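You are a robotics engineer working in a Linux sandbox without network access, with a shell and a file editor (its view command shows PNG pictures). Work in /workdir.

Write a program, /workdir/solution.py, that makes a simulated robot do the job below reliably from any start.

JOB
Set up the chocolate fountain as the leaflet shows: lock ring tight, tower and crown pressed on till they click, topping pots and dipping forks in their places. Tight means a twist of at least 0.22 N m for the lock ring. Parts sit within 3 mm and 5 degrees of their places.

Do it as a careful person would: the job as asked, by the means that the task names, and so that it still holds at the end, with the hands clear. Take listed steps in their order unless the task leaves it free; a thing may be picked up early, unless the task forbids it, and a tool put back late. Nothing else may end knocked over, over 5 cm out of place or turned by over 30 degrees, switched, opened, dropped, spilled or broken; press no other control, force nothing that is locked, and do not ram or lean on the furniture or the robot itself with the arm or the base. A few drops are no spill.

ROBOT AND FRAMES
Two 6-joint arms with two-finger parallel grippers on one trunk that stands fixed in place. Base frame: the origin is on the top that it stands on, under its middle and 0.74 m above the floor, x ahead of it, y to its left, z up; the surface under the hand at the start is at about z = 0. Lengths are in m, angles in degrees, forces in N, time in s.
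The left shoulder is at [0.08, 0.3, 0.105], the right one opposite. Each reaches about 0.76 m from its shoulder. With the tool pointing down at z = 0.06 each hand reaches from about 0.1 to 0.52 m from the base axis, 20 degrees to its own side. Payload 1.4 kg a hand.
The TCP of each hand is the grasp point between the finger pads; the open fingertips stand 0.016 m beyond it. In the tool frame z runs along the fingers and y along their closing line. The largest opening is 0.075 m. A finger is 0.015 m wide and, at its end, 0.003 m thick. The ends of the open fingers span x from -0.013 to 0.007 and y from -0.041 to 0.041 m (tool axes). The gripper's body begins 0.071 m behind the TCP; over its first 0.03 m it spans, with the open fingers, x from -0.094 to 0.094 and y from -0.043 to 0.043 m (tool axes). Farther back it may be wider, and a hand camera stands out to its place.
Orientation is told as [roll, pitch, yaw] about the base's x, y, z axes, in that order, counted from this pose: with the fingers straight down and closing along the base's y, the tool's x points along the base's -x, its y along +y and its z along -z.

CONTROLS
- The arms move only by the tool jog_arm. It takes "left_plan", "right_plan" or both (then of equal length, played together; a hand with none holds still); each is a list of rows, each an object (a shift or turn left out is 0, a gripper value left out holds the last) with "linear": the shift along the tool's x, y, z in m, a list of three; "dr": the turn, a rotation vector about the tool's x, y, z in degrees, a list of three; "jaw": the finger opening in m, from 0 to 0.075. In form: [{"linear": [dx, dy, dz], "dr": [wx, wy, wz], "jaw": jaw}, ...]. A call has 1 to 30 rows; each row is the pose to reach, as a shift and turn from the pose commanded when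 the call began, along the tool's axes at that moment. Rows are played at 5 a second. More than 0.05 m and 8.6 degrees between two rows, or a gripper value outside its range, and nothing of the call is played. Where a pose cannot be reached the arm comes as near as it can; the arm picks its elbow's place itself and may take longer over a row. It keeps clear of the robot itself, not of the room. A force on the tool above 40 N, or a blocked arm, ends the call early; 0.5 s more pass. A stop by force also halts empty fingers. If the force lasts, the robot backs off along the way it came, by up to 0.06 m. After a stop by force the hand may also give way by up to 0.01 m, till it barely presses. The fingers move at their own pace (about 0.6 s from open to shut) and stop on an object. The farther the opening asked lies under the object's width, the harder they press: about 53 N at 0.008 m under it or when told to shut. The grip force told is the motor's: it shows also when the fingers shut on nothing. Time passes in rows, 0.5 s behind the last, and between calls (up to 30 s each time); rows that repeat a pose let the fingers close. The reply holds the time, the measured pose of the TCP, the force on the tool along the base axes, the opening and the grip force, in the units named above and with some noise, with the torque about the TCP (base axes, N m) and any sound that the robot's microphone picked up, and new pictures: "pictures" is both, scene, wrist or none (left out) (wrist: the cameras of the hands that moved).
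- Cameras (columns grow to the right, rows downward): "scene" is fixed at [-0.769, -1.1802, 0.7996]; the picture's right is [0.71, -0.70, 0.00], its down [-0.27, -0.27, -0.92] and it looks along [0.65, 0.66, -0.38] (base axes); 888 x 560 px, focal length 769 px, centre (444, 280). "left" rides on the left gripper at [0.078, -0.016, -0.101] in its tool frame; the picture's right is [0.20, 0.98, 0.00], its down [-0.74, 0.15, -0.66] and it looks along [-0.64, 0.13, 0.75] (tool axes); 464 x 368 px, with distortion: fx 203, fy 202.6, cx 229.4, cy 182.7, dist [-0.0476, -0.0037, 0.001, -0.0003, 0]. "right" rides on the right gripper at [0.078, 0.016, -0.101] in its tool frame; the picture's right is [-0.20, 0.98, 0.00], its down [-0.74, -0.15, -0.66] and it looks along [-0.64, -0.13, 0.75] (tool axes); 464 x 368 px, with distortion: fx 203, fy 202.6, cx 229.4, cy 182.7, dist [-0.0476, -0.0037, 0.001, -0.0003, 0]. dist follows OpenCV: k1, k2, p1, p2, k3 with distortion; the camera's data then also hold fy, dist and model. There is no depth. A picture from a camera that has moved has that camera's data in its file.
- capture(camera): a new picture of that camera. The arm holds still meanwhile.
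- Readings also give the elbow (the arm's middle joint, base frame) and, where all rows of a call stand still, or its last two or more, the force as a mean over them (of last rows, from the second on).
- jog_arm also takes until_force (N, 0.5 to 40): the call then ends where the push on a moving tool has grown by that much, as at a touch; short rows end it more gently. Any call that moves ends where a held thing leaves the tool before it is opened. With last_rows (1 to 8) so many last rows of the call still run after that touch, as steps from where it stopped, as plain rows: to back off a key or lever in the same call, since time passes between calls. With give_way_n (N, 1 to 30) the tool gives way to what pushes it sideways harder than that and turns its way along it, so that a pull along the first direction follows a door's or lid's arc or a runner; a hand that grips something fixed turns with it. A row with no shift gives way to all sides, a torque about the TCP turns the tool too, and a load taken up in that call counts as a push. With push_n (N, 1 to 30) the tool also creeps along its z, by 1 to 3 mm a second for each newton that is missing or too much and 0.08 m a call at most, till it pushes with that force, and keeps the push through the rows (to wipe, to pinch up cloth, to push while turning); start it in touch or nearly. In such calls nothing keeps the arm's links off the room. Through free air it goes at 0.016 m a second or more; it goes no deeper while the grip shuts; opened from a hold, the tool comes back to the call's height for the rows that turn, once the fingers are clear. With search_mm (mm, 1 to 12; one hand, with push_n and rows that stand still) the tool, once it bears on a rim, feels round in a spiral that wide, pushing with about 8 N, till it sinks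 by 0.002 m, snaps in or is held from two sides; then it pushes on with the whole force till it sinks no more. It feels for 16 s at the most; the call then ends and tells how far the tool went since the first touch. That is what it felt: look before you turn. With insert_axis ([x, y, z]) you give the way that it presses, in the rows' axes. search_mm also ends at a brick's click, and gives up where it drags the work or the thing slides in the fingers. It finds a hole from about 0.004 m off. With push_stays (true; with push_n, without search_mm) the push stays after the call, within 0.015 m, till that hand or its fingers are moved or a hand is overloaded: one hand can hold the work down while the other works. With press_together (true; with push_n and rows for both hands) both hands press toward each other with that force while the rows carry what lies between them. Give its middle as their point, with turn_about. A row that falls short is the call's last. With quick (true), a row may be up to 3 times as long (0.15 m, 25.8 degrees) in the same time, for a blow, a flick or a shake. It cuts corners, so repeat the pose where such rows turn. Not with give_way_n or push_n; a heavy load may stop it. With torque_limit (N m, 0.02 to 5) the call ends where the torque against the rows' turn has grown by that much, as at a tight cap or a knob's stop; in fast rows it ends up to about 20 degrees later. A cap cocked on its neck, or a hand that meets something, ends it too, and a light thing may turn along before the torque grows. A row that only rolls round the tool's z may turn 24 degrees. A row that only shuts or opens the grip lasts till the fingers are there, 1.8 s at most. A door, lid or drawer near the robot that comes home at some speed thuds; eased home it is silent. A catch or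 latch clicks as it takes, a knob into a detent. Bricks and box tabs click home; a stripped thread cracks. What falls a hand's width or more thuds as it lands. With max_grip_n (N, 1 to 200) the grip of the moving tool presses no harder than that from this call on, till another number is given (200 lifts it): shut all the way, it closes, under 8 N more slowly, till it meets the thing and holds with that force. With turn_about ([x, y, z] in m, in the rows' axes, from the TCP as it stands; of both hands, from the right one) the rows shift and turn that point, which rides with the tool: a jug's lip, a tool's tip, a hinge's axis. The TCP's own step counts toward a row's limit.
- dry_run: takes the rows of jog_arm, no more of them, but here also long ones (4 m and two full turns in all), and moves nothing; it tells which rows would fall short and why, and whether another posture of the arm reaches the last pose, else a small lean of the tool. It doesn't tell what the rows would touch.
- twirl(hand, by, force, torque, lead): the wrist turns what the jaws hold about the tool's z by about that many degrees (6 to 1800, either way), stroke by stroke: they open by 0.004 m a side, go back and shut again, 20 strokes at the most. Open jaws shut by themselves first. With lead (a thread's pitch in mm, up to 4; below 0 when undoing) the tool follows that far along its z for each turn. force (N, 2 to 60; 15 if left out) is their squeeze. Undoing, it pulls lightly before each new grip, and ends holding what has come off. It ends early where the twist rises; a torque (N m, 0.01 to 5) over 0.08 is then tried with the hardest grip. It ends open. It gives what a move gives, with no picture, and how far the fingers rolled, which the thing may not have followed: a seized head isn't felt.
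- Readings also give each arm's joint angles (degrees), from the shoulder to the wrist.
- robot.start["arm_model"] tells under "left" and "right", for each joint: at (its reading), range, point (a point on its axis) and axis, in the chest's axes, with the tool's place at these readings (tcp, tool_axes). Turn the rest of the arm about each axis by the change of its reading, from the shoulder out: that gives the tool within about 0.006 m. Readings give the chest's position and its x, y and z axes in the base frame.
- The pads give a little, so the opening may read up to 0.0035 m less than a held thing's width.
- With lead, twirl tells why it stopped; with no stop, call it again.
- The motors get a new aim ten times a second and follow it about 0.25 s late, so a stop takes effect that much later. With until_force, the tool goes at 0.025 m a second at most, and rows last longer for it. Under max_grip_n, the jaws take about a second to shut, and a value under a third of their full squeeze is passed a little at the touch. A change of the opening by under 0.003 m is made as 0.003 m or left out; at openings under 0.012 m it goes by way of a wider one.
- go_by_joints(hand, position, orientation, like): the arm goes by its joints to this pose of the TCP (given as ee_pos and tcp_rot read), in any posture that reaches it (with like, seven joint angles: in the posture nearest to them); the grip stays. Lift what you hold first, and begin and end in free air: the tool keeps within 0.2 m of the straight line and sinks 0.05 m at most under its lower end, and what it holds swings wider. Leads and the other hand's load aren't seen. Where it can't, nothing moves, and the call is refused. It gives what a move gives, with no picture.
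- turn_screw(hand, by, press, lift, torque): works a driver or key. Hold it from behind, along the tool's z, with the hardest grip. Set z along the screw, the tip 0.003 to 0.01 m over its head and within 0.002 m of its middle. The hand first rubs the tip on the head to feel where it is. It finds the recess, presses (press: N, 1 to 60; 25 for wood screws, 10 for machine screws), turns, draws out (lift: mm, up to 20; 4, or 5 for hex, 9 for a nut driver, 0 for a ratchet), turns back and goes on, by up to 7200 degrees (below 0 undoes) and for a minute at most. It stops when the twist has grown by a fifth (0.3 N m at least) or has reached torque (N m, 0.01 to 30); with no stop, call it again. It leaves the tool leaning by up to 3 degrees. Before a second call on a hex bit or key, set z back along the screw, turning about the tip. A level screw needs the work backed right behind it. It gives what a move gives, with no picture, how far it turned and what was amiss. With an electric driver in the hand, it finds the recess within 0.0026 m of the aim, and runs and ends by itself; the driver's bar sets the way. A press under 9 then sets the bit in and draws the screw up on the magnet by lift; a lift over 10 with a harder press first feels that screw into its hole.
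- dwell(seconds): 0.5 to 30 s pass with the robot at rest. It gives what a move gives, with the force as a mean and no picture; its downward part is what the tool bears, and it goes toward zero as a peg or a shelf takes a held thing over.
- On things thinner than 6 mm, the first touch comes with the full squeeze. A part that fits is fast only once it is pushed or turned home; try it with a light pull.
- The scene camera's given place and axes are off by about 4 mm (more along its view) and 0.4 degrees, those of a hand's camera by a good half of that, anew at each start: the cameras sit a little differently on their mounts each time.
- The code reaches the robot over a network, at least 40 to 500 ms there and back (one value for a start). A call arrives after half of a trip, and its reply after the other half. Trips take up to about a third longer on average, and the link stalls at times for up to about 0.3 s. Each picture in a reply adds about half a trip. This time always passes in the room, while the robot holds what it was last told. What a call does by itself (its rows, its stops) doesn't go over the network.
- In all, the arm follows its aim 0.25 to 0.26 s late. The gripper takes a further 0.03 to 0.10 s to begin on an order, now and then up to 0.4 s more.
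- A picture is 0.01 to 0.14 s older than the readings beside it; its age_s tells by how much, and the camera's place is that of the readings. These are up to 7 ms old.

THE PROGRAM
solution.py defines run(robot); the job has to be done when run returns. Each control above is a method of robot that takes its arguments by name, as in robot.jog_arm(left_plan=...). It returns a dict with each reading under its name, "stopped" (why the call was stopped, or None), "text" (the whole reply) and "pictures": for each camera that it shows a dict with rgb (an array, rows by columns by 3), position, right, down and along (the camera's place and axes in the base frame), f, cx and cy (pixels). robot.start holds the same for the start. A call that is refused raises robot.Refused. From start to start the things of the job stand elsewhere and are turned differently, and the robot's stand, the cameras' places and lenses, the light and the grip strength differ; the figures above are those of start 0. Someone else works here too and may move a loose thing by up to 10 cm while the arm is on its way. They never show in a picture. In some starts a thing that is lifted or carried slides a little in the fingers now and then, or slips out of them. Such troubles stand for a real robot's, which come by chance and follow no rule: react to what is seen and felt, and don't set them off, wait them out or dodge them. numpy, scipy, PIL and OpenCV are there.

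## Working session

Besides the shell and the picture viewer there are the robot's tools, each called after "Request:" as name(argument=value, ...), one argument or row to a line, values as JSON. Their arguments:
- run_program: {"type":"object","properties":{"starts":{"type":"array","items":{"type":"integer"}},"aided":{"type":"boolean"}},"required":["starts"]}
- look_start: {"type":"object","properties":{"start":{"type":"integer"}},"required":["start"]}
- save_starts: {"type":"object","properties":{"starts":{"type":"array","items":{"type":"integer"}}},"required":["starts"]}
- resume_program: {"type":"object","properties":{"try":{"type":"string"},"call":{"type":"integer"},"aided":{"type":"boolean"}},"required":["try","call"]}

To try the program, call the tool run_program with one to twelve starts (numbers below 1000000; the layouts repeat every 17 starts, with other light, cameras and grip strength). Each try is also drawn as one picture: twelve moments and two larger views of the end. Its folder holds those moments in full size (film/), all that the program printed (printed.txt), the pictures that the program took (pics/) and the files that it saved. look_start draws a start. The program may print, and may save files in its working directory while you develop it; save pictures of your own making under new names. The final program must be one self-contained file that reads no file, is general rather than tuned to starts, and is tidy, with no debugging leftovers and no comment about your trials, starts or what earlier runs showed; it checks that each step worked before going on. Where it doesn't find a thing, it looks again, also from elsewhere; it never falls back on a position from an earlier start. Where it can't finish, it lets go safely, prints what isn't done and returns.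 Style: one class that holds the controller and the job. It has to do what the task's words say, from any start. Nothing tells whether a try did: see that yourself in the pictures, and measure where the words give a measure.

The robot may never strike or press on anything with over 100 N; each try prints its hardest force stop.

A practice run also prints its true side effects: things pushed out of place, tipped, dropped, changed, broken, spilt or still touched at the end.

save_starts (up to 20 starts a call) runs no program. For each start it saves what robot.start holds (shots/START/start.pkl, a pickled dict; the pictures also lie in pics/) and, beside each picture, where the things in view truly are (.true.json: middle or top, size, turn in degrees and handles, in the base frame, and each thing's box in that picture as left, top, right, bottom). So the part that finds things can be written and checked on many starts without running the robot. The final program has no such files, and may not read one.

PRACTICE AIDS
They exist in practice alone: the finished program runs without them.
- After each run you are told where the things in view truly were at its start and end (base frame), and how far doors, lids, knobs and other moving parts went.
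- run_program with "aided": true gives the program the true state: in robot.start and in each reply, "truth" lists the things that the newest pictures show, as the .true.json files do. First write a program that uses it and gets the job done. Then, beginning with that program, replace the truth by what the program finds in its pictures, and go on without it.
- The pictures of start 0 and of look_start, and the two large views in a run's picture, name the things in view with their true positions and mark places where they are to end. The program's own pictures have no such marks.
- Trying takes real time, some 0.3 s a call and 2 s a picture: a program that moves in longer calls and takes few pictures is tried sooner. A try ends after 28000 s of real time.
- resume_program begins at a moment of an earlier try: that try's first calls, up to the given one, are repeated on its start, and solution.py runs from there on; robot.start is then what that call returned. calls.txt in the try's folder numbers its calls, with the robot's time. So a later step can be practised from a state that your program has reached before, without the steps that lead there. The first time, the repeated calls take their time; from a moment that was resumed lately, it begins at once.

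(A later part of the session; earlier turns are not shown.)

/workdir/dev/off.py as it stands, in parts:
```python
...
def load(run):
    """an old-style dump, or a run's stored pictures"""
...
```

```bash
cd /workdir; cat src/i_handle* src/j_job* src/z_run*
```

```text
    # ---- Taking and placing ----

    def miss(self, name, goal):
        """How far a thing's foot is beside and above a goal, and how much it leans."""
        between = inverse(goal) @ self.pose(name)
        return norm(between[:2, 3]), between[2, 3], lean(between)

    def grasps(self, hand):
        """Whether the fingers stand as far apart as their grip should have them."""
        return abs(self.opening(hand) + 1 - self.hold[hand].width) < min(0.6 * self.hold[hand].width, 6)

    def survey_fountain(self, view, but):
        """Measures the base and what is mounted on it."""
        seen = [self.observe(view, name) for name in list(self.anchor)
                if name != but and 'base' in (name, self.bearer[name])]
        if not any(seen):
            self.measure(view, 'base')

    def measure(self, view, name):
        """Like observe, but allows for a thing that has shifted or slid in the fingers."""
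        there = self.observe(view, name, 0.43 if name == 'base' else 0.34)
        if there is False:
            spread = self.spread.copy()
            self.unsettle(name, (4, 1, 4, 3, 10, 3) if self.bearer[name] in SIDE
                          else (5, 5, 0, 0, 0, 3) if name == 'base' else (6, 6, 1, 1, 1, 4))
            there = self.observe(view, name, 0.47)
            if not there:
                self.spread = spread
        return there

    def watch(self, hand, name):
        """Measures one thing and the fountain, from the side too if there's a witness; tells as observe does."""
        if self.bearer[name] in SIDE:
            self.unsettle(name, (0.3, 0.1, 0.3, 0.3, 1, 0.3))
        view, sideways = self.look(hand), False
        if self.witness:
            side = self.look(self.witness)
            self.survey_fountain(side, name)
            sideways = self.measure(side, name)
        there = self.measure(view, name)
        self.survey_fountain(view, name)
        return sideways or there

    def post(self, name, goal):
        """Sends the idle hand to be a witness, from the side, of how the held thing comes to its goal."""
        hand = self.bearer[name]
        idle, point = OTHER[hand], up(PLACES[name].gates[-1] + 15, goal)[:3, 3]
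        view, lowered = self.look(idle), self.solve(hand, self.bring(name, goal))
        options = self.random.uniform(JOINT_LOW, JOINT_HIGH, (200, 6))
        for scatter in (50, 25, 12, 6):
            options = np.repeat(options[:4 * scatter], 150, 0)
            options += scatter * self.random.normal(size=options.shape)
            options = options[self.joint_room(idle, options) > 5]
            cameras = self.links(idle, options)[-1] @ self.mount[idle]
            pixels = self.project(view, carry(inverse(cameras), point + np.outer((-35, 0, 35), (0, 0, 1))))
            away = cameras[:, :3, 3] - point
            cost = (abs(norm(away) - 170) / 150 - 2 * abs(away @ self.pose(hand)[:3, 1]) / norm(away)
                    + (away[:, 2] / norm(away) - 0.4) ** 2 * 8 + norm(options - view.q) / 200
                    + norm(pixels[:, 1] - (view.lens['cx'], view.lens['cy'] / 2)) / 400
                    + 3 * (~self.pick_pixels(view.free, pixels)).sum(1))
            best = np.argsort(cost)[:1500]
            options, cost, eyes = options[best], cost[best], point + away[best]
            free = np.minimum(self.clearance(idle, options), self.clearance(idle, options, beside=lowered))
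            cost += np.maximum(28 - free, 0) / 4 + (self.clearance(idle, (options + view.q) / 2) < 0)
            if name not in STACKED:
                cost += np.clip(15 - self.sight(eyes, point, name), 0, 15) / 3
            options, cost = options[np.argsort(cost)], np.sort(cost)
        if any(self.travel(idle, q) for q in options[cost < 3][:40:10]):
            self.witness = idle
            self.unsettle(name, (1, 0.2, 1, 0.5, 5, 0.5))
        self.say('post', self.witness, cost[0], options[0])

    def reach(self, name, choice, lift=LIFT):
        """Brings the open fingers down round a thing by sight; tells whether they got there."""
        hand, grip = choice.hand, choice.grip
        tool = lambda: respin(self.pose(name), choice.spun) @ grip.pose
        self.jaw[hand], self.hold[hand] = grip.opening, grip
        if not (self.make_way(hand) and self.travel(hand, self.solve(hand, up(lift, tool())))):
            return False
        if not self.bearer[name]:
            self.unsettle(name, (3, 3, 0.5, 0.5, 0.5, 0.5))
        for height in (26, 4):
            there = self.watch(hand, name)
            if there is None:
                there = height < 26 or self.bearer[name] or name in self.last_seen
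            if not (there and self.joint_room(hand, self.solve(hand, tool())) > 1.5
                    and self.settle(hand, up(height, tool()), 1.5)):
                self.glide(hand, up(lift - height, self.pose(hand)))
                self.forget(name)
                return False
        return self.glide(hand, tool())

    def grasp(self, name, choice):
        """Grips a thing; tells whether it's between the fingers."""
        hand = choice.hand
        if not self.reach(name, choice):
            return False
        self.grip(hand, 0)
        self.say('gap', self.opening(hand), choice.grip.width, untwist(inverse(respin(self.pose(name), choice.spun) @ choice.grip.pose) @ self.pose(hand)))
        if self.grasps(hand):
            return True
        self.grip(hand, choice.grip.opening)
        self.glide(hand, up(LIFT, self.pose(hand)))
        self.forget(name)
        return False

    def take(self, name, choice):
        """Picks a thing up, clear of the fountain if it was on it."""
        hand = choice.hand
        if self.grasp(name, choice):
            self.taken_from = self.pose(name)
            beside, above, _ = self.miss(name, self.place(name))
            self.suppose(name, self.pose(name), (1.5, 1.5, 1.5, 2, 4, 2), hand)
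            self.glide(hand, up(PLACES[name].clear - above if beside < 20 else LIFT, self.aimed(hand)), 8)
            if self.grasps(hand):
                self.watch(hand, name)

    def bring(self, name, goal):
        """The tool's pose that has the held thing at a goal, spun as it is now."""
        now = self.pose(name)
        return respin(goal, now) @ inverse(now) @ self.pose(self.bearer[name])

    def hover(self, name, goal, way):
        """Carries the held thing to above a goal; tells whether it got there."""
        hand = self.bearer[name]
        grip = SimpleNamespace(pose=inverse(self.pose(name)) @ self.pose(hand), opening=self.hold[hand].opening)
        rating, spun = self.best_spin(hand, name, goal, grip, (way.end, way.clear))
        return rating > -30 and self.travel(hand, self.solve(hand, up(way.clear + 3, spun @ grip.pose)))

    def align(self, name, goal):
        """Brings the held thing to where goal() says, by sight; tells whether it got there."""
        hand = self.bearer[name]
        for _ in range(3):
            self.settle(hand, self.bring(name, goal()))
            if not (self.grasps(hand) and self.watch(hand, name)):
                return False
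            beside, above, tilt = self.miss(name, goal())
            self.say('align', beside, above, tilt, self.rel(name))
            if beside < 1.1 and abs(above) < 1.8 and tilt < 1.5:
                break
        return beside < 2.5 and abs(above) < 3

    def sink(self, name, goal, high, low):
        """Lowers the held thing from one height over a goal toward another; tells the height it came to."""
        hand = self.bearer[name]
        heights = np.r_[high, high, np.arange(high, low, -3.0), low, low]
        self.trace(hand, up(heights, self.bring(name, goal)), 1.5 * (heights == low))
        self.watch(hand, name)
        self.say('sink', low, self.miss(name, goal), self.reading[hand + '_force'], self.rel(name))
        return self.miss(name, goal)[1]

    def pass_gate(self, name, goal, gate, end):
        """Tries a narrow part with light touches round the goal; tells how far aside it went in, or None."""
        hand = self.bearer[name]
        x, y, _ = self.middle(name) - (self.pose(hand) @ self.mount[hand])[:3, 3]
        for size, angle in TRIALS:
            aside = shift(size * cos(atan(y, x) + angle), size * sin(atan(y, x) + angle), 0)
            if self.sink(name, aside @ goal(), gate, max(gate - 11, end)) < gate - 7:
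                return aside
            if not self.grasps(hand):
                break
        return None

    def hook(self, name, goal):
        """Works a tight bore over the tower's top: tilted, it's drawn against the tower, then levelled."""
        hand, (poses, push) = self.bearer[name], weave(HOOKING, MOUTH)
        sides = turn('z', np.arange(0, 360, 30))
        q = self.solve(hand, self.bring(name, goal() @ sides @ poses[0]))
        ease = np.minimum(self.clearance(hand, q, self.hold[hand].opening), 20) - norm(q - self.joints(hand)) / 5
        for side in sides[np.argsort(-ease)[:3]]:
            if not self.align(name, lambda: goal() @ side @ poses[0]):
                break
            self.trace(hand, self.bring(name, goal() @ side @ poses), push)
            self.watch(hand, name)
            self.say('hook', self.miss(name, goal()), self.reading[hand + '_force'], self.rel(name))
            if self.miss(name, goal())[1] < PLACES[name].end + 1:
                return True
            self.glide(hand, up(8, self.pose(hand)))
        return False

    def prop(self, name, goal):
        """Lowers a fork, leaning it against its hole's rim: so its tip comes to stand in the middle."""
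        hand, (poses, push) = self.bearer[name], weave(PROPPING)
        x, y, _ = (inverse(goal) @ self.pose(hand))[:3, 1]
        self.trace(hand, self.bring(name, goal @ turn('z', atan(y, x)) @ poses), push)
        self.watch(hand, name)
        self.say('prop', self.miss(name, goal), self.reading[hand + '_force'], self.rel(name))
        return self.miss(name, goal)[1] < 4

    def lower(self, name, goal, way):
        """Takes the held thing down through the gates of its berth; tells whether it came home."""
        aside = np.eye(4)
        if not self.watch(self.bearer[name], name):
            return False
        if name == 'small tier':
            return self.hook(name, goal)
        for gate in way.gates:
            if not self.align(name, lambda: aside @ up(gate, goal())):
                return False
            if gate == way.end:
                return True
            aside = self.pass_gate(name, goal, gate, way.end)
            if aside is None:
                return False
        if name in HOLES:
            return self.prop(name, aside @ goal())
        return gate - 13 < way.end or self.sink(name, aside @ goal(), gate - 11, way.end) < way.end + 5

    def release(self, hand, name, goal, bearer):
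        """Lets go, draws the hand back and looks whether the thing is at the goal or where it was let go."""
        guesses = [respin(goal, self.pose(name)), self.pose(name)]
        self.glide(hand, self.pose(hand))
        self.grip(hand, self.hold[hand].opening)
        self.suppose(name, guesses[0], np.zeros(6), bearer)
        self.glide(hand, up(LIFT - 15, self.pose(hand)))
        view, shares = self.look(hand), []
        self.survey_fountain(view, name)
        for guess in guesses:
            self.suppose(name, guess, (2, 2, 3, 3, 3, 2), bearer)
            fit = self.locate(view, name)
            shares.append(fit.share if fit else 0)
        self.suppose(name, guesses[np.argmax(shares)], (2, 2, 3, 3, 3, 2), bearer)
        self.say('released', np.round(shares, 2).tolist())
        if not self.observe(view, name, 0.36):
            self.forget(name)

    def put(self, name, again):
        """Puts the held thing in its place, or else on a free spot of the board."""
        hand, way = self.bearer[name], PLACES[name]
        goal = lambda: self.place(name)
        if self.detour or not self.hover(name, goal(), way):
            self.detour = False
            self.set_aside(name)
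            return
        if (again or name in STACKED or name in HOLES) and not self.witness:
            self.post(name, goal())
        if self.lower(name, goal, way):
            if any(grip is self.hold[hand] for grip in PRESSING.get(name, ())):
                self.push_home(hand, name)
            self.release(hand, name, self.place(name), 'base')
        else:
            self.glide(hand, up(way.clear + 3 - self.miss(name, goal())[1], self.pose(hand)), 6)

    def set_aside(self, name):
        """Puts the held thing down on a stopover, or else where it came from."""
        hand, way = self.bearer[name], berth(None, 25, (10,))
        for spot in chain(self.stopovers(name), [self.taken_from]):
            if not self.grasps(hand):
                return
            if self.hover(name, spot, way):
                self.watch(hand, name)
                self.align(name, lambda: up(10, spot))
                self.sink(name, spot, 10, -2)
                self.release(hand, name, spot, None)
                return

    def fetch(self, name):
        choice = self.plan(name)
        self.say('fetch', name, self.detour, choice and repr((choice.hand, round(choice.merit), round(atan(choice.grip.pose[0, 2], -choice.grip.pose[2, 2])), choice.grip.width)))
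        if choice:
            self.take(name, choice)
        else:
            self.forget(name)

    # ---- Fastening ----

    def twist_ring(self, hand, angle, **options):
        """Turns the gripped lock ring along its thread, clockwise for a positive angle."""
        axis, angles = self.pose('lock ring'), np.linspace(0, angle, 2 + int(angle / 7.6))[1:]
        turned = axis @ up(-PITCH * angles / 360, turn('z', -angles)) @ inverse(axis)
        return self.trace(hand, turned @ self.aimed(hand), **options)

    def swing(self, hand):
        """The tool's poses in the longest clockwise stroke that a hand can give the lock ring."""
        grip = GRIPS['lock ring'][0]
        tools = self.pose('lock ring') @ turn('z', -np.arange(0, 720, 7.5)) @ grip.pose
        q = self.solve(hand, tools)
        unable = (self.joint_room(hand, q) < 4) | (self.clearance(hand, q, grip.opening, beside=PARKED) < 0)
        return max(np.split(tools, np.flatnonzero(unable)), key=len)[1:30]

    def stroke(self, hand):
        """Takes the lock ring afresh and turns it as far as the wrist goes; tells whether it came tight."""
        tools = self.swing(hand)
        now = np.argmin(norm(untwist(inverse(self.pose(hand)) @ tools)[:, 3:]))
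        self.trace(hand, tools[now::-1])
        self.settle(hand, tools[0], 1.5)
        self.grip(hand, 0)
        tight = False
        if self.grasps(hand) and not self.twist_ring(hand, 7.5 * (len(tools) - 1), push=2, torque_limit=0.25):
            for _ in range(8):
                self.twist_ring(hand, 3)
                tight = self.reading[hand + '_moment'][2] > TIGHT
                self.say('creep', repr(self.reading[hand + '_moment'][2]))
                if tight:
                    break
        self.say('stroke', len(tools), self.reading[hand + '_moment'], self.joints(hand), self.rel('lock ring'))
        self.glide(hand, self.pose(hand))
        self.grip(hand, self.hold[hand].opening)
        return tight

    def tighten(self, name):
        """Screws the lock ring down; tells whether it's tight on the basin."""
        choices = self.choices(name, self.pose(name), GRIPS[name][:1], (0, 30))
        choice = max(choices, key=lambda choice: len(self.swing(choice.hand)) + choice.merit / 4, default=None)
        if not (choice and self.reach(name, choice, 30)):
            return False
        hand, tight = choice.hand, False
        for _ in range(14):
            tight = self.stroke(hand)
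            self.unsettle(name, (0.2, 0.2, 1, 0.2, 0.2, 0))
            self.unsettle('base', (0.5, 0.5, 0, 0, 0, 0.5))
            if not self.watch(hand, name) or tight:
                break
        self.glide(hand, up(30, self.pose(hand)))
        return tight and self.miss(name, self.place(name))[1] < 3

    def clicked(self, name):
        """Whether the clicks heard so far tell that the tower, or both tower and crown, are home."""
        return self.sounds.count('snap') - self.sounds.count('pop') > list(PRESSING).index(name)

    def push_home(self, hand, name):
        """Pushes what the fingers hold straight down, harder and harder, till it clicks."""
        tool, push = self.pose(hand), 0
        while push < 32 and not self.clicked(name):
            if not self.trace(hand, [tool] * 5, push + np.array([2, 4, 6, 8, 8])):
                break
            push += 8
        self.say('pressed', push, self.sounds, self.reading[hand + '_force'], untwist(inverse(tool) @ self.pose(hand)))
        if push:
            self.trace(hand, [tool] * 4, np.linspace(push, 0, 5)[1:])

    def press(self, name):
        """Grips the tower or the crown from above and pushes it home; tells whether it has clicked."""
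        if not self.clicked(name):
            choices = self.choices(name, self.pose(name), PRESSING[name])
            if choices and self.grasp(name, choices[0]):
                self.push_home(choices[0].hand, name)
                self.release(choices[0].hand, name, self.place(name), 'base')
        return self.clicked(name) and name in self.anchor

    # ---- The job ----

    def prepare(self):
        """Finds the base, learns the arms' errors on it and seeks the parts; tells whether all were found."""
        if not any(self.make_way(hand) and self.find_base(hand) for hand in SIDE):
            return False
        self.find_board([view for hand in SIDE if self.make_way(hand) for view in self.calibrate(hand)])
        self.board_doubt = 6.0
        views = self.sweep(self.cells(30))
        for name in SOUGHT:
            if not (self.search(name, views, self.cells(50 if name in SEATS else 10)) or self.find(name)):
                return False
        self.floor = 48.0
        return True

    def seated(self, name):
        """Whether a thing is seen in its place, though perhaps not yet fast."""
        beside, above, tilt = self.miss(name, self.place(name))
        return beside < 5 and above < (10 if name == 'lock ring' else 6 if name in PRESSING else 3.5) and tilt < 6

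    def install(self, name):
        """Does whatever a thing needs next till it's in its place and fast; tells whether it is."""
        fasten = {'lock ring': self.tighten, 'tower': self.press, 'crown': self.press}.get(name)
        tries = 0
        for _ in range(16):
            hand = self.bearer.get(name)
            if name not in self.anchor:
                if not self.find(name):
                    break
            elif hand in SIDE and not self.grasps(hand):
                self.forget(name)
            elif hand in SIDE:
                self.put(name, tries > 0)
                tries += 1
            elif not self.seated(name):
                self.fetch(name)
            elif not fasten or fasten(name):
                self.suppose(name, respin(self.place(name), self.pose(name)), (0.5, 0.5, 1, 0.5, 0.5, 5), 'base')
                return True
        return False

    def retire(self):
        """Puts down what a hand still holds and takes both hands clear."""
        for hand in SIDE:
            name = self.held(hand)
            if name:
                self.set_aside(name)
            self.park(hand)

    def work(self):
        undone = list(PLACES)
        try:
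            if self.prepare():
                while undone and self.install(undone[0]):
                    undone.pop(0)
        except self.robot.Refused as refusal:
            print('A call was refused:', refusal)
        self.retire()
        print('Not done: ' + ', '.join(undone) if undone else 'The fountain is set up.')


def run(robot):
    Fountain(robot).work()
```

```bash
cd /workdir; cat dev/devkit.py; cat dev/x9.py; cat dev/x7.py; cat dev/mk.sh; sed 's/  */ /g' runs/034_start54/dev.txt | grep -v "^\[[0-9]*\] [lr] .*: [0-9]" | cut -c1-220 | sed -n 1,140p
```

```text
import pickle, time, resource, traceback
cv2.setNumThreads(1)
np.set_printoptions(precision=1, suppress=True, linewidth=200, legacy='1.25')
TRUE = {'base': 'fountain base', 'basin': 'fountain basin', 'tower': 'fountain tower', 'crown': 'fountain crown', 'white pot': 'white topping pot', 'pink pot': 'pink topping pot',
        'red fork': 'red dipping fork', 'teal fork': 'teal dipping fork', 'yellow fork': 'yellow dipping fork'}
class Enough(Exception): pass
class Spy:
    def __init__(s, robot, dev): s.r, s.dev, s.start, s.Refused = robot, dev, robot.start, getattr(robot, 'Refused', Enough)
    def __getattr__(s, k):
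        def call(**a):
            d = s.dev
            if d.calls >= d.limit: raise Enough()
            r = getattr(s.r, k)(**a); d.calls += 1; d.note_truth(r); d.last = r
            if k == 'capture': d.now = {t['name']: t for t in r.get('truth') or []}
            odd = {x: r[x] for x in r if not x.startswith(('left_', 'right_', 'chest')) and 'joints allow' not in x and x not in ('taken', 'stops so far', 'stopped', 'text', 'time_s', 'pictures', 'truth')}
            if odd or r.get('stopped'): d.say('!!', k, r.get('stopped'), odd)
            return r
        return call
class Dev(Fountain):
    witness = None; quiet = False; limit = 900; helped = True; clock = 0; phase = ''; merits = (); until = None
    def __init__(s, robot):
        s.log = open('dev.txt', 'w'); s.truth = {}; s.t0 = time.time(); s.calls = 0; s.now = {}; s.first = dict(robot.start)
        s.store = open('views.pkl', 'wb'); pickle.dump(s.first, s.store)
        super().__init__(Spy(robot, s)); s.note_truth(robot.start)
    def say(s, *a): print(f'[{s.calls}]', *[round(float(x), 1) if isinstance(x, (float, np.floating)) else np.array(x) if isinstance(x, tuple) else x for x in a], file=s.log, flush=True)
    def note_truth(s, r):
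        for t in r.get('truth') or []: s.truth[t['name']] = t
    def true(s, name): return s.truth.get(TRUE.get(name, name))
    def look(s, hand):
        v = super().look(hand); v.n = s.calls; v.truth = s.now; v.phase = s.phase
        v.gap = s.opening(hand); pickle.dump(dict(vars(v), maps={}, image=None, free=np.packbits(v.free), before=s.memory()), s.store); s.store.flush(); return v
    def memory(s): return dict(state=s.state.copy(), spread=np.float32(s.spread), anchor=dict(s.anchor), bearer=dict(s.bearer), board=s.board, board_doubt=s.board_doubt, floor=s.floor, reading={k: x for k, x in s.reading.items() if k.startswith(('left', 'right'))})
    def observe(s, view, name, *a, **k):
        s.fit = None; ok = super().observe(view, name, *a, **k); f = s.fit
        if not s.quiet and name == getattr(s, 'focus', None) and not ok: s.say(f"  {view.hand[0]} {name}: NO", f"{f.share:.2f} n{f.count} s{f.surprise:.0f}" if f else 'unseen', s.rel(name))
        return ok
    def watch(s, hand, name):
        s.focus = name; ok = super().watch(hand, name); s.focus = None; return ok
    def locate(s, view, name): s.fit = super().locate(view, name); return s.fit
    def rel(s, name):
        """estimate and truth, both relative to the base"""
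        t, b = s.true(name), s.true('base'); e = s.middle(name) - s.pose('base')[:3, 3] * [1, 1, 0]
        if not (t and b): return f'{e} lean {lean(s.pose(name)):.1f}'
        tr = 1000 * (np.array(t['centre']) - np.array(b['centre']) * [1, 1, 0])
        return f"{e} lean {lean(s.pose(name)):.1f} true {tr.round().astype(int)} {t['tilt']}" + ('' if TRUE.get(name, name) in s.now else ' (old)')
    def fat(s, v):
        v = SimpleNamespace(**v); v.image = cv2.GaussianBlur(v.lens['rgb'].astype(np.float32), (0, 0), 0.7); v.free = s.uncovered(v, inverse(v.mount), v.gap) if v.free is None else np.unpackbits(v.free).reshape(368, 464) > 0; return v
    def check(s, tag):
        D = {k: x for k, x in vars(s).items() if k not in ('log', 'robot', 'model', 'store', 'last', 'first', 'prepare')}
        pickle.dump(D, open(f'ck_{s.calls}.pkl', 'wb'))
    @classmethod
    def resume(cls, robot, run, call):
        import glob
        folder = glob.glob(f'/workdir/runs/{run}*')[0]
        s = cls.__new__(cls); vars(s).update(pickle.load(open(f'{folder}/ck_{call}.pkl', 'rb'))); s.log = open('dev.txt', 'w'); s.robot = Spy(robot, s); s.t0 = time.time()
        s.first = pickle.load(open(f'{folder}/views.pkl', 'rb')); s.store = open('views.pkl', 'wb'); pickle.dump(s.first, s.store)
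        s.lag = {h: np.zeros(6) for h in SIDE}; s.model = {name: s.build(**shape) for name, shape in SHAPES.items()}; s.prepare = lambda: True
        return s
    def true_middle(s, n):
        return 1000 * np.array(s.true(n)['centre']) + (s.pose('base')[:3, 3] - 1000 * np.array(s.true('base')['centre'])) * [1, 1, 0]
    def try_pose(s, name, *a):
        r = super().try_pose(name, *a); s.merits += ((r[0], carry(r[1], s.model[name].middle[None])[0]),); return r
    def survey(s, *a, **k):
        s.phase = 'survey'; r = super().survey(*a, **k); s.phase = ''; return r
    def search(s, n, views, cells):
        s.merits = (); t0 = time.process_time(); ok = super().search(n, views, cells); t = s.true(n)
        if not (t and s.true('base')):
            s.say('SEARCH', n, ok, [round(100 * m) for m in sorted([m for m, _ in s.merits])[::-1][:3]], s.rel(n) if ok else ''); return ok
        c = s.true_middle(n); good = max([m for m, p in s.merits if norm(p - c) < 9], default=0); bad = max([m for m, p in s.merits if norm(p - c) >= 9], default=0)
        right = ok and norm(s.middle(n) - c) < 12
        s.say('SEARCH', n, f'{100 * good:.0f}/{100 * bad:.0f} {time.process_time() - t0:.0f}s', '' if right else f'WRONG {s.rel(n) if ok else t["centre"]}')
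        if not right and s.helped and t['tilt'] < 45:
            s.suppose(n, shift(*(c - s.model[n].middle)), s.attitudes(n, False)[0][1]); return True
        return ok
    def search_base(s, n):
        s.merits = (); ok = super().search_base(n); s.say('SEARCH BASE', n, bool(ok), [round(100 * m) for m, _ in s.merits], s.rel(n) if ok else ''); return ok
    def forget(s, n):
        s.say('FORGET', n, s.rel(n)); super().forget(n); s.lost = getattr(s, 'lost', []) + [n]
        if s.lost.count(n) > 4: raise Enough()
    def route(s, *a, **k):
        r = super().route(*a, **k)
        if r is None: s.say('NO ROUTE', a[0], s.joints(a[0]), a[1], s.clearance(a[0], np.array([s.joints(a[0]), a[1]]), load=s.load(a[0])))
        return r
    def prepare(s):
        ok = super().prepare(); s.done = []; s.check(f'prepare {ok}'); return ok and s.until != 'prepare'
    def install(s, n):
        if n in s.done: return True
        if s.until in s.done: raise Enough()
        ok = super().install(n); s.say('INSTALL', n, ok, s.rel(n) if n in s.anchor else '')
        if ok: s.done.append(n)
        s.check(n); return ok
    def take_reply(s, r): s.clock = r.get('time_s'); super().take_reply(r)
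    def go(s, **k):
        vars(s).update(k)
        try: s.work(); s.check('end')
        except Enough: s.say('ENOUGH')
        except Exception: s.say('CRASH', traceback.format_exc())
class X(Dev):
    def fine(s, n):
        P = inverse(s.place(n)) @ s.pose(n); return f"tip {P[:3, 3]} mid {carry(P, s.model[n].middle[None])[0][:2]} lean {lean(P):.1f}"
    def prop(s, name, goal):
        hand = s.bearer[name]
        if name == 'teal fork':
            x, y, _ = (inverse(goal) @ s.pose(hand))[:3, 1]; s.say('ytool', atan(y, x))
            for a in (0, 180, 90, 270):
                G = goal @ turn('z', atan(y, x) + a)
                s.trace(hand, s.bring(name, G @ shift(np.r_[0, 0, 0, 1, 2, 3, 4, 5, 5, 5], 0, np.r_[14, 10, 6, [6] * 7]))); s.watch(hand, name); s.watch(hand, name)
                s.say('WALL', a, s.fine(name), s.reading[hand + '_force'], s.rel(name))
            s.trace(hand, s.bring(name, up(np.r_[8, 14, 20, 26, 26], goal))); s.watch(hand, name)
        ok = super().prop(name, goal); s.say('PROP', s.fine(name)); return ok
    def release(s, hand, name, *a):
        super().release(hand, name, *a)
        if name in s.anchor and name in HOLES: s.watch(hand, name); s.say('REST', s.fine(name), s.rel(name))
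    def work(s):
        s.prepare()
        for n in ['white pot', 'pink pot', *HOLES]: s.install(n)
        s.retire()
        for n in [*SEATS, *HOLES]: s.unsettle(n, (2, 2, 0.3, 3, 3, 0))
        for hand in SIDE:
            s.make_way(hand)
            for v in s.survey(hand, np.vstack([s.middle(n) + [[0, 0, 0], [0, 0, 30]] for n in HOLES]), 3):
                for n in HOLES: s.observe(v, n)
        for n in [*SEATS, *HOLES]: s.say('END', n, s.fine(n), s.rel(n))
        s.forget('pink pot'); s.find('pink pot'); s.forget('red fork'); s.find('red fork'); s.retire()
def run(robot):
    X(robot).go(limit=500, helped=False)
def run(robot):
    Dev(robot).go(limit=950, helped=False)
#!/bin/bash
# mk.sh [test.py]: builds solution.py (with the dev kit and a test if given)
cd /workdir; cat src/[a-y]_*.py > dev/core.py
if [ -n "$1" ]; then cat dev/core.py dev/devkit.py $1 > solution.py; else cat dev/core.py src/z_run.py > solution.py; fi
cat dev/core.py dev/devkit.py > dev/kit.py
[89] SEARCH basin 66/11 6s 
[89] SEARCH auger 47/19 21s 
[89] SEARCH large tier 48/22 5s 
[89] SEARCH medium tier 46/23 5s 
[89] SEARCH small tier 53/28 6s 
[89] SEARCH lock ring 74/11 3s 
[89] SEARCH pink pot 59/0 4s 
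[89] SEARCH yellow fork 52/0 2s 
[89] SEARCH teal fork 50/0 2s 
[89] SEARCH red fork 53/0 2s 
[89] SEARCH tower 53/28 36s 
[89] SEARCH crown 79/35 3s 
[89] SEARCH white pot 64/23 5s 
[89] CK prepare True t=188 wall 478 cpu 121 rss 271 free 2844
[89] fetch white pot False ('left', 22, 0, 47)
[98] gap 46.3 47 [ 0.5 0.9 -0.2 0.1 -0.1 0.3]
[106] align 1.1 -1.0 0.3 [ -39.3 -121.7 44. ] lean 0.3 true [ -39 -121 45] 2
[108] align 0.6 -0.5 0.2 [ -40. -122.2 44.5] lean 0.2 true [ -40 -122 46] 2
[110] sink 2 [1.1 4.4 0.2] [1.0, -0.7, 1.1] [ -40.5 -122. 38.4] lean 0.2 true [ -40 -122 40] 2
[112] sink 2 [1.8 4.7 0.2] [-0.3, -0.2, 0.1] [ -40. -122.8 38.7] lean 0.2 true [ -40 -122 41] 2
[114] sink 2 [0.5 3.2 0.3] [0.5, 1.0, 0.2] [ -40.4 -121.1 37.2] lean 0.3 true [ -40 -121 39] 2
[118] align 0.4 1.4 0.3 [ -40.4 -121.3 37.4] lean 0.3 true [ -40 -121 38] 2
[122] released [0.87, 0.86]
[122] INSTALL white pot True [ -39.7 -122.7 34. ] lean 0.0 true [ -39 -120 34] 0
[122] CK white pot t=265 wall 626 cpu 133 rss 271 free 2850
[122] fetch pink pot False ('left', 21, 30, 47)
[132] gap 45.8 47 [-1.1 0.1 -1.8 -0.1 -0.2 0. ]
[140] align 1.2 -1.8 0.1 [ 28.4 -124.7 43.2] lean 0.1 true [ 28 -121 43] 0
[142] align 0.4 0.1 0.1 [ 28.8 -125.6 45.1] lean 0.1 true [ 28 -122 45] 0
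[144] sink 2 [0.1 1.9 0.1] [0.2, -1.0, 0.1] [ 29.1 -125.8 35.9] lean 0.1 true [ 29 -123 36] 0
[148] align 0.7 0.6 0.2 [ 29. -126.2 36.6] lean 0.2 true [ 28 -123 36] 0
[152] released [0.68, 0.67]
[152] INSTALL pink pot True [ 29.2 -125.7 34. ] lean 0.0 true [ 29 -123 34] 0
[152] CK pink pot t=308 wall 710 cpu 145 rss 271 free 2849
[152] fetch yellow fork False ('right', 22, 30, 12)
[161] gap 10.8 12 [ 0.5 -0. 1.4 0.1 0.1 0. ]
[166] post left -0.1 [-35.5 -35.3 124.5 79.4 58.8 -44.4]
[172] align 0.5 -0.3 0.2 [-34.5 127. 109.7] lean 0.2 true [-34 126 111] 1
[175] sink 26 [ 1.4 19.3 0.5] [-0.1, -1.9, 0.7] [-35. 126.1 92.3] lean 0.5 true [-35 125 94] 1
[178] prop [ 0.5 -0.8 2.7] [0.9, 0.8, 2.4] [-37.2 128.1 72.1] lean 2.7 true [-37 127 74] 2
[178] PROP tip [ 0.5 0.1 -0.8] mid [1.1 2.5] lean 2.7
[182] released [0.71, 0.69]
[184] REST tip [ 0.6 -0. -0.6] mid [0.7 2.4] lean 2.7 [-37.2 127.7 72.3] lean 2.7 true [-37 127 74] 2
[184] INSTALL yellow fork True [-34.8 126.9 72.9] lean 0.0 true [-37 127 74] 2
[184] CK yellow fork t=357 wall 818 cpu 159 rss 271 free 2850
[184] fetch teal fork False ('right', 21, 30, 12)
[187] r teal fork: NO 0.23 n108 s22 [ 248.9 -355. 65.5] lean 1.0 true [ 259 -242 65] 10
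[187] r teal fork: NO 0.57 n111 s21 [ 248.9 -355. 65.5] lean 1.0 true [ 259 -242 65] 10
[188] FORGET teal fork [ 248.9 -355. 65.5] lean 1.0 true [ 259 -242 65] 10
[203] SEARCH teal fork 21/0 1s WRONG [0.484, -0.176, 0.065]
[249] SEARCH teal fork 24/0 3s WRONG [0.484, -0.176, 0.065]
[299] SEARCH teal fork 27/0 4s WRONG [0.484, -0.176, 0.065]
[306] SEARCH BASE teal fork False [9, 0, 10, 0, 17, 18, 8, 18, 14, 18, 14, 16, 13, 17, 3, 13, 12] 
[306] INSTALL teal fork False 
[306] CK teal fork t=624 wall 1128 cpu 189 rss 271 free 3009
[306] fetch red fork False ('right', 20, 45, 12)
[309] r red fork: NO 0.13 n116 s9 [ 248.4 -439.5 65.7] lean 0.6 true [ 236 -324 65] 9
[309] r red fork: NO 0.16 n115 s6 [ 248.4 -439.5 65.7] lean 0.6 true [ 236 -324 65] 9
[310] FORGET red fork [ 248.4 -439.5 65.7] lean 0.6 true [ 236 -324 65] 9
[324] SEARCH red fork 29/0 1s WRONG [0.471, -0.259, 0.065]
[374] SEARCH red fork 39/0 2s 
[374] fetch red fork False ('right', 21, 45, 12)
[384] gap 10.8 12 [-0.8 0.3 0.2 -0.1 -0.1 -0. ]
[389] post left -0.8 [-34.4 -14.5 127.3 66.7 37.2 -39. ]
[396] align 1.4 0.0 0.7 [ 44.6 123. 109.9] lean 0.7 true [ 44 123 111] 0
[401] align 1.2 -1.9 0.3 [ 44.2 123.4 108. ] lean 0.3 true [ 43 124 109] 0
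[406] align 1.2 1.9 0.3 [ 44.3 123.9 111.8] lean 0.3 true [ 43 124 113] 1
[409] sink 26 [ 1.7 21.2 0.6] [1.0, 0.8, 0.8] [ 44.8 122.5 94.1] lean 0.6 true [ 44 122 95] 0
[412] prop [0.5 0.6 2.7] [0.3, -0.2, 1.4] [ 43.3 124. 73.4] lean 2.7 true [ 43 124 74] 2
[412] PROP tip [-0.5 -0.4 0.6] mid [0.3 2. ] lean 2.7
[416] released [0.85, 0.85]
[418] REST tip [-1.2 -0.4 0. ] mid [2.2 1.9] lean 4.5 [ 43.5 125.9 72.8] lean 4.5 true [ 43 126 74] 4
[418] INSTALL red fork True [ 45.3 123.6 72.9] lean 0.0 true [ 43 126 74] 4
[418] CK red fork t=840 wall 1449 cpu 217 rss 271 free 3424
[420] CRASH Traceback (most recent call last):
 File "solution.py", line 1792, in go
 try: s.work(); s.check('end')
 ~~~~~~^^
 File "solution.py", line 1815, in work
 for n in [*SEATS, *HOLES]: s.unsettle(n, (2, 2, 0.3, 3, 3, 0))
 ~~~~~~~~~~^^^^^^^^^^^^^^^^^^^^^^^^^
 File "solution.py", line 671, in unsettle
 frame = self.pose(self.bearer[name]) @ shift(0, 0, 10) if self.bearer[name] in SIDE else shift(*self.middle(name))
 ~~~~~~~~~~~^^^^^^
 File "solution.py", line 659, in middle
 return carry(self.pose(name), self.model[name].middle[None])[0]
 ~~~~~~~~~^^^^^^
 File "solution.py", line 655, in pose
 pose = self.anchor[name] @ twist(state[..., self.slot[name]])
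 ~~~~~~~~~~~^^^^^^
KeyError: 'teal fork'
```

```bash
cd /workdir; ls runs/034_start54 runs/034_start54/film; cat dev/show.py; sed 's/  */ /g' runs/034_start61/dev.txt | cut -c1-220 | sed -n 14,80p
```

```text
runs/034_start54:
calls.txt
ck_122.pkl
ck_152.pkl
ck_184.pkl
ck_306.pkl
ck_418.pkl
ck_89.pkl
dev.txt
film
film.png
pics
printed.txt
solution.py
views.pkl

runs/034_start54/film:
00_0s.png
01_25s.png
02_65s.png
03_95s.png
04_125s.png
05_166s.png
06_273s.png
07_341s.png
08_431s.png
09_541s.png
10_756s.png
11_851s.png
from off import *
import sys
# show.py RUN k cols crop n1 n2 ... (n:name draws only that thing; n- draws nothing)
d=load(sys.argv[1]); k,cols,crop=map(int,sys.argv[2:5]); ims=[]
for a in sys.argv[5:]:
    n=int(a.split(':')[0].rstrip('-')); v=after(d,n); names=[] if a.endswith('-') else [x for x in d.anchor if a.split(':')[1] in x] if ':' in a else None
    ims.append(draw(d,v,names,k,crop=crop or None))
save(ims,cols)
[81] CK prepare True t=159 wall 439 cpu 126 rss 266 free 2824
[81] fetch white pot False ('left', 21, 15, 47)
[90] gap 45.9 47 [ 0.3 0.2 -0.5 0. -0.2 -0.2]
[96] align 0.6 0.0 0.5 [-117.2 54.9 45. ] lean 0.5 true [-118 56 46] 2
[98] sink 2 [1.5 1.4 0.5] [-0.6, -1.0, 0.4] [-115.3 54.5 35.4] lean 0.5 true [-116 55 36] 2
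[102] align 1.5 0.4 0.5 [-115.5 54.2 36.4] lean 0.5 true [-116 55 37] 3
[106] align 1.6 0.1 0.6 [-115.5 54.3 36.1] lean 0.6 true [-116 55 37] 3
[110] align 1.1 1.1 0.3 [-117.9 55. 37.1] lean 0.3 true [-116 55 38] 2
[114] released [0.43, 0.42]
[114] INSTALL white pot True [-116.7 54.9 34. ] lean 0.0 true [-115 54 34] 0
[114] CK white pot t=226 wall 571 cpu 132 rss 266 free 2845
[114] fetch pink pot False ('left', 23, 15, 47)
[122] gap 46.2 47 [ 1.4 -0.2 2. -0.2 0.1 0.3]
[129] align 0.5 0.1 0.4 [-128.9 -13.1 45.1] lean 0.4 true [-126 -13 46] 1
[131] sink 2 [1.2 0.2 0.6] [-0.4, -0.4, -1.3] [-128.6 -12.1 34.2] lean 0.6 true [-127 -12 35] 2
[135] align 0.6 -0.1 0.8 [-127.9 -13.3 35.9] lean 0.8 true [-126 -13 36] 1
[139] released [0.59, 0.59]
[139] INSTALL pink pot True [-128.3 -13.2 34. ] lean 0.0 true [-127 -13 34] 0
[139] CK pink pot t=260 wall 652 cpu 140 rss 266 free 2845
[139] fetch yellow fork False ('right', 22, 30, 12)
[149] gap 10.9 12 [ 1.5 0.1 1.7 -0.1 0.2 -0.1]
[154] post left -0.9 [ 11.4 -12.2 121.3 26. 53.8 11.3]
[160] align 0.5 -0.5 0.1 [130.5 18.9 109.4] lean 0.1 true [130 19 110] 0
[163] sink 26 [ 1.7 21.9 0.6] [0.7, 0.7, -0.1] [129.5 17.6 94.8] lean 0.6 true [129 18 96] 0
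[166] prop [0.3 0.5 2.9] [-0.9, -0.2, -0.4] [128.7 20.2 73.3] lean 2.9 true [128 20 74] 3
[166] PROP tip [0.3 0.2 0.5] mid [-2. 1.5] lean 2.9
[170] released [0.67, 0.68]
[172] REST tip [ 0.7 0.1 -0. ] mid [-2.2 1.4] lean 3.4 [128.4 20.1 72.8] lean 3.4 true [128 20 74] 4
[172] INSTALL yellow fork True [130.3 18.3 72.9] lean 0.0 true [128 20 74] 4
[172] CK yellow fork t=307 wall 759 cpu 156 rss 266 free 2851
[172] fetch teal fork False ('right', 22, 30, 12)
[180] gap 10.9 12 [-0.4 0. -0. 0. 0.1 -0.1]
[185] post left -0.9 [ 20.1 -5.4 121.8 21.4 83. 34.7]
[192] align 0.1 -1.7 0.2 [123.5 -21.3 108.2] lean 0.2 true [123 -21 109] 0
[195] sink 26 [ 0.5 24.4 0.6] [3.6, 3.6, 1.4] [123.8 -20.9 97.3] lean 0.6 true [123 -20 98] 1
[195] ytool 144.7
[200] WALL 0 tip [-0.6 1.3 8.5] mid [-1. 1.3] lean 0.4 [1.4, 1.0, 1.3] [122.8 -19.7 81.5] lean 0.4 true [122 -20 82] 0
[205] WALL 180 tip [ 3. -1.6 7.6] mid [ 2.9 -1.7] lean 0.2 [-0.4, 0.0, -0.7] [126.2 -23.3 80.5] lean 0.2 true [124 -22 82] 0
[210] WALL 90 tip [-0.5 -0.1 8.9] mid [-0.9 -0.5] lean 0.6 [1.0, 0.7, 0.7] [122.7 -21.5 81.8] lean 0.6 true [122 -21 83] 1
[215] WALL 270 tip [0.1 0.8 9.4] mid [0.4 1.2] lean 0.5 [-0.7, -0.9, -0.5] [124.1 -20. 82.3] lean 0.5 true [123 -20 83] 0
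[221] prop [0.2 0. 2.7] [1.0, 1.0, 0.2] [122.2 -19. 72.9] lean 2.7 true [121 -19 74] 3
[221] PROP tip [0.1 0.1 0. ] mid [-1.8 1.8] lean 2.7
[225] released [0.73, 0.74]
[227] REST tip [ 0.5 -0.3 -0.4] mid [-2.1 1.9] lean 3.7 [121.9 -18.9 72.4] lean 3.7 true [121 -19 74] 4
[227] INSTALL teal fork True [123.6 -21.1 72.9] lean 0.0 true [121 -19 74] 4
[227] CK teal fork t=395 wall 979 cpu 199 rss 266 free 2852
[227] fetch red fork False ('right', 18, 45, 12)
[230] r red fork: NO 0.09 n117 s3 [ 189.3 -390.9 65.3] lean 1.1 true [ 119 -135 107] 47
[230] r red fork: NO 0.10 n115 s6 [ 189.3 -390.9 65.3] lean 1.1 true [ 119 -135 107] 47
[231] FORGET red fork [ 189.3 -390.9 65.3] lean 1.1 true [ 119 -135 107] 47
[245] SEARCH red fork 0/0 0s WRONG [0.41, -0.116, 0.107]
[297] SEARCH red fork 0/18 7s WRONG [0.41, -0.116, 0.107]
[349] SEARCH red fork 0/19 4s WRONG [0.41, -0.116, 0.107]
[357] SEARCH BASE red fork False [3, 0, 1, 0, 5, 3, 2, 1, -1, 6, 8, 6, 3, 6, 4, 3, 2] 
[357] INSTALL red fork False 
[357] CK red fork t=692 wall 1291 cpu 233 rss 266 free 3214
[358] CRASH Traceback (most recent call last):
 File "solution.py", line 1792, in go
 try: s.work(); s.check('end')
 ~~~~~~^^
 File "solution.py", line 1815, in work
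 for n in [*SEATS, *HOLES]: s.unsettle(n, (2, 2, 0.3, 3, 3, 0))
 ~~~~~~~~~~^^^^^^^^^^^^^^^^^^^^^^^^^
 File "solution.py", line 671, in unsettle
 frame = self.pose(self.bearer[name]) @ shift(0, 0, 10) if self.bearer[name] in SIDE else shift(*self.middle(name))
 ~~~~~~~~~~~^^^^^^
 File "solution.py", line 659, in middle
```

```bash
cd /workdir/dev; cat off.py; cat t33.py; cat > t34.py <<'E'
from off import *
import sys
d=load(sys.argv[1]); last={}
for v in d.views:
    for n in sys.argv[2:]:
        for k,t in v['truth'].items():
            if n in k:
                c=(tuple(np.round(1000*np.array(t['centre'])).astype(int)),t['tilt'],t.get('turn'))
                if c!=last.get(k): print(v['n'],v['hand'],k,c); last[k]=c
E
python t34.py 034_start61 red holder auger; python t34.py 034_start54 red teal holder
```

```text
from kit import *
import os
os.chdir('/workdir/v')
class Fake:
    """kinematic stand-in: follows the rows exactly"""
    def __init__(s, start): s.start = start; s.f = None; s.calls = 0
    def jog_arm(s, **k):
        s.calls += 1; out = {'stopped': None, 'text': ''}
        for h in SIDE:
            if h+'_plan' in k:
                r = k[h+'_plan'][-1]; T = s.f.aim[h] @ twist(np.r_[np.array(r['linear'])*1000, r['dr']])
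                out[h+'_ee_pos'] = T[:3, 3]/1000; out[h+'_tcp_rot'] = Rotation.from_matrix((T @ turn('y', 180))[:3, :3]).as_euler('xyz', degrees=True); out[h+'_finger_gap'] = r['jaw']
        return out
    def capture(s, camera):
        s.calls += 1; C = s.f.read_pose(camera) @ s.f.mount[camera]
        return {'pictures': {camera: dict(s.start['pictures'][camera], position=C[:3, 3] / 1000, right=C[:3, 0], down=C[:3, 1], along=C[:3, 2])}}
def fresh(start, cls=Dev):
    if isinstance(start, int): start = pickle.load(open(f'/workdir/shots/{start}/start.pkl', 'rb'))
    r = Fake(start); d = cls(r); r.f = d; return d
def put(d, h, q):
    T = d.chain(h, q)[-1]; d.aim[h] = T
    d.reading[h+'_ee_pos'] = T[:3, 3]/1000; d.reading[h+'_tcp_rot'] = Rotation.from_matrix((T @ turn('y', 180))[:3, :3]).as_euler('xyz', degrees=True)
def load(run):
    """an old-style dump, or a run's stored pictures"""
    import glob
    folder = glob.glob(f'/workdir/runs/{run}*')[0]
    if os.path.exists(folder + '/dump.pkl'):
        D = pickle.load(open(folder + '/dump.pkl', 'rb')); d = fresh(D['start']); d.truth = D['truth']; d.raw = D['views']
        n = len(D['state']); d.state[:n] = D['state']; d.spread[:n, :n] = D['spread']; d.anchor = D['anchor']; d.bearer = D.get('bearer', dict.fromkeys(d.anchor))
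    else:
        f = open(folder + '/views.pkl', 'rb'); d = fresh(pickle.load(f)); d.raw = []
        try:
            while 1: d.raw.append(pickle.load(f))
        except EOFError: pass
    d.say = print; d.folder = folder
    return d
def restore(d, call):
    D = pickle.load(open(f'{d.folder}/ck_{call}.pkl', 'rb')); vars(d).update(D)
def at(d, n):
    """the program's memory just before it used picture n"""
    for v in d.raw:
        if v['n'] <= n: d.truth.update(v['truth'])
    v = d.fat(next(v for v in d.raw if v['n'] == n)); m = v.before
    d.state, d.spread, d.anchor, d.bearer = m['state'].copy(), np.float64(m['spread']), dict(m['anchor']), dict(m['bearer']); d.reading.update(m['reading']); d.now = v.truth
    d.board, d.board_doubt, d.floor = m['board'], m['board_doubt'], m['floor']
    return v
def after(d, n):
    """picture n, with the memory after it was used"""
    v = at(d, n); q = d.quiet; d.quiet = True
    for name in sorted(d.anchor, key=lambda k: d.bearer[k] not in SIDE): d.observe(v, name)
    d.quiet = q; return v
def draw(d, v, names=None, k=2, seen=None, crop=None):
    im = cv2.resize(v.lens['rgb'], None, fx=k, fy=k, interpolation=cv2.INTER_CUBIC); cam = d.camera(v); U = []
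    for n in (names if names is not None else d.anchor):
        Z = inverse(cam) @ d.pose(n) if seen is None else seen
        u = d.project(v, carry(Z, d.edges(n, Z, cam if seen is None else None)[0])); u = u[d.pick_pixels(v.free, u)]; U.append(u)
        for x, y in (u+.5)*k-.5: cv2.circle(im, (int(x*16), int(y*16)), 12, (0, 255, 0), -1, cv2.LINE_AA, 4)
    if crop:
        u = np.vstack(U + [np.zeros((0, 2))]); c = (u.max(0)+u.min(0))/2*k if len(u) else np.array([232, 184])*k; im = cv2.getRectSubPix(im, (crop, crop), tuple(map(float, c)))
    cv2.putText(im, f'{v.n}{v.hand[0]}', (3, 14), 0, .5, (0, 255, 255), 1)
    return im
def save(ims, cols=3, out='/workdir/v/a.png'):
    h = max(i.shape[0] for i in ims); w = max(i.shape[1] for i in ims)
    W = np.zeros((h*((len(ims)+cols-1)//cols), w*cols, 3), np.uint8)
    for k, i in enumerate(ims): W[k//cols*h:k//cols*h+i.shape[0], k%cols*w:k%cols*w+i.shape[1]] = i
    cv2.imwrite(out, W[..., ::-1])
from off import *
import sys
for run in sys.argv[1:]:
    d=load(run)
    for n in HOLES:
        out=[]
        for v in d.raw:
            t=v['truth'].get(TRUE[n])
            if t and v['n']>440:
                k=(tuple(round(1000*c) for c in t['centre']),t['tilt'],t['yaw'])
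                if not out or out[-1][1]!=k: out.append((v['n'],k))
        print(run[-2:],n[:2],*[f'{a}:{b[0]}t{b[1]}y{b[2]:.0f}'.replace(' ','') for a,b in out[-6:]])Traceback (most recent call last):
  File "/workdir/dev/t34.py", line 4, in <module>
    for v in d.views:
             ^^^^^^^
AttributeError: 'Dev' object has no attribute 'views'
Traceback (most recent call last):
  File "/workdir/dev/t34.py", line 4, in <module>
    for v in d.views:
             ^^^^^^^
AttributeError: 'Dev' object has no attribute 'views'
```

```bash
cd /workdir/dev; sed -i 's/d.views/d.raw/; s/t.get(.turn.)/t["yaw"]/' t34.py; python t34.py 034_start61 red holder auger teal; python t34.py 034_start54 red teal holder
```

```text
3 left auger ((410, -105, 70), 0, -90.0)
3 left teal dipping fork ((482, -288, 66), 0, -90.0)
5 left red dipping fork ((482, -372, 66), 0, -90.0)
7 left fork holder ((482, -330, 23), 0, 0.0)
3 left red dipping fork ((482, -372, 66), 0, -90.0)
3 left teal dipping fork ((482, -288, 66), 0, -90.0)
23 right fork holder ((482, -330, 23), 0, 0.0)Traceback (most recent call last):
  File "/workdir/dev/t34.py", line 8, in <module>
    c=(tuple(np.round(1000*np.array(t['centre'])).astype(int)),t['tilt'],t["yaw"])
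                                                               ~^^^^^^^^
KeyError: 'tilt'
Traceback (most recent call last):
  File "/workdir/dev/t34.py", line 8, in <module>
    c=(tuple(np.round(1000*np.array(t['centre'])).astype(int)),t['tilt'],t["yaw"])
                                                               ~^^^^^^^^
KeyError: 'tilt'
```

```bash
cd /workdir/dev; sed -i "s/t\['tilt'\],t\[\"yaw\"\]/t.get('tilt'),t.get('yaw')/; s/if n in k:/if n in k and 'tilt' in t:/" t34.py; python t34.py 034_start61 red holder auger teal; python t34.py 034_start54 red teal holder
```

```text
3 left auger ((410, -105, 70), 0, -90.0)
3 left teal dipping fork ((482, -288, 66), 0, -90.0)
5 left red dipping fork ((482, -372, 66), 0, -90.0)
7 left fork holder ((482, -330, 23), 0, 0.0)
92 left auger ((410, -104, 70), 0, -90.0)
153 left teal dipping fork ((479, -284, 65), 8, -87.0)
165 right teal dipping fork ((478, -284, 65), 8, -87.0)
182 right red dipping fork ((387, -303, 83), 25, -163.0)
182 right fork holder ((440, -302, 52), 18, -75.0)
182 right teal dipping fork ((475, -284, 103), 7, -87.0)
184 left red dipping fork ((410, -117, 107), 48, -103.0)
184 left fork holder ((436, -120, 55), 35, -23.0)
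184 left auger ((403, -102, 70), 8, -86.0)
184 left teal dipping fork ((414, -5, 122), 6, -47.0)
186 right teal dipping fork ((413, -5, 122), 6, -47.0)
191 right teal dipping fork ((414, -2, 109), 0, -47.0)
194 right red dipping fork ((410, -116, 107), 48, -103.0)
194 right fork holder ((435, -120, 55), 35, -24.0)
194 right teal dipping fork ((414, -1, 98), 1, -47.0)
197 right red dipping fork ((410, -117, 107), 48, -103.0)
197 right fork holder ((436, -120, 55), 35, -24.0)
197 right auger ((403, -102, 71), 8, -84.0)
197 right teal dipping fork ((413, -1, 82), 0, -47.0)
199 right auger ((403, -102, 71), 8, -83.0)
202 right auger ((403, -102, 71), 8, -80.0)
202 right teal dipping fork ((415, -2, 82), 0, -47.0)
204 right teal dipping fork ((415, -3, 82), 0, -47.0)
207 right red dipping fork ((410, -117, 107), 47, -103.0)
207 right auger ((403, -103, 71), 8, -79.0)
207 right teal dipping fork ((413, -2, 83), 1, -47.0)
209 right auger ((403, -103, 71), 8, -78.0)
212 right red dipping fork ((410, -116, 107), 47, -103.0)
212 right auger ((403, -103, 71), 8, -77.0)
212 right teal dipping fork ((414, -1, 83), 0, -47.0)
214 right auger ((403, -103, 70), 8, -77.0)
217 right teal dipping fork ((413, -2, 101), 0, -47.0)
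220 right auger ((403, -103, 70), 8, -76.0)
220 right teal dipping fork ((412, 0, 74), 3, -47.0)
225 right fork holder ((436, -119, 54), 35, -24.0)
225 right teal dipping fork ((412, 0, 74), 4, -46.0)
3 left red dipping fork ((482, -372, 66), 0, -90.0)
3 left teal dipping fork ((482, -288, 66), 0, -90.0)
23 right fork holder ((482, -330, 23), 0, 0.0)
165 left red dipping fork ((471, -257, 65), 8, -107.0)
165 left teal dipping fork ((493, -177, 65), 10, -123.0)
182 right teal dipping fork ((494, -177, 65), 10, -123.0)
187 right fork holder ((483, -213, 23), 0, -10.0)
196 right red dipping fork ((433, -252, 63), 44, -112.0)
196 right teal dipping fork ((448, -168, 63), 44, -113.0)
196 right fork holder ((470, -211, 32), 36, -10.0)
198 right red dipping fork ((471, -259, 65), 9, -122.0)
198 right teal dipping fork ((484, -176, 65), 11, -122.0)
198 right fork holder ((483, -213, 23), 0, -10.0)
386 right red dipping fork ((471, -259, 104), 8, -122.0)
386 right teal dipping fork ((483, -176, 65), 10, -123.0)
386 right fork holder ((482, -213, 23), 0, -11.0)
388 left red dipping fork ((280, 186, 125), 1, -65.0)
388 left teal dipping fork ((492, -164, 66), 2, -134.0)
390 right red dipping fork ((280, 187, 125), 1, -65.0)
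395 right red dipping fork ((279, 188, 111), 0, -65.0)
400 right red dipping fork ((278, 189, 109), 0, -65.0)
405 right red dipping fork ((278, 189, 113), 1, -65.0)
408 right red dipping fork ((279, 187, 95), 0, -65.0)
411 right red dipping fork ((278, 189, 74), 2, -65.0)
416 right red dipping fork ((278, 191, 74), 4, -66.0)
```

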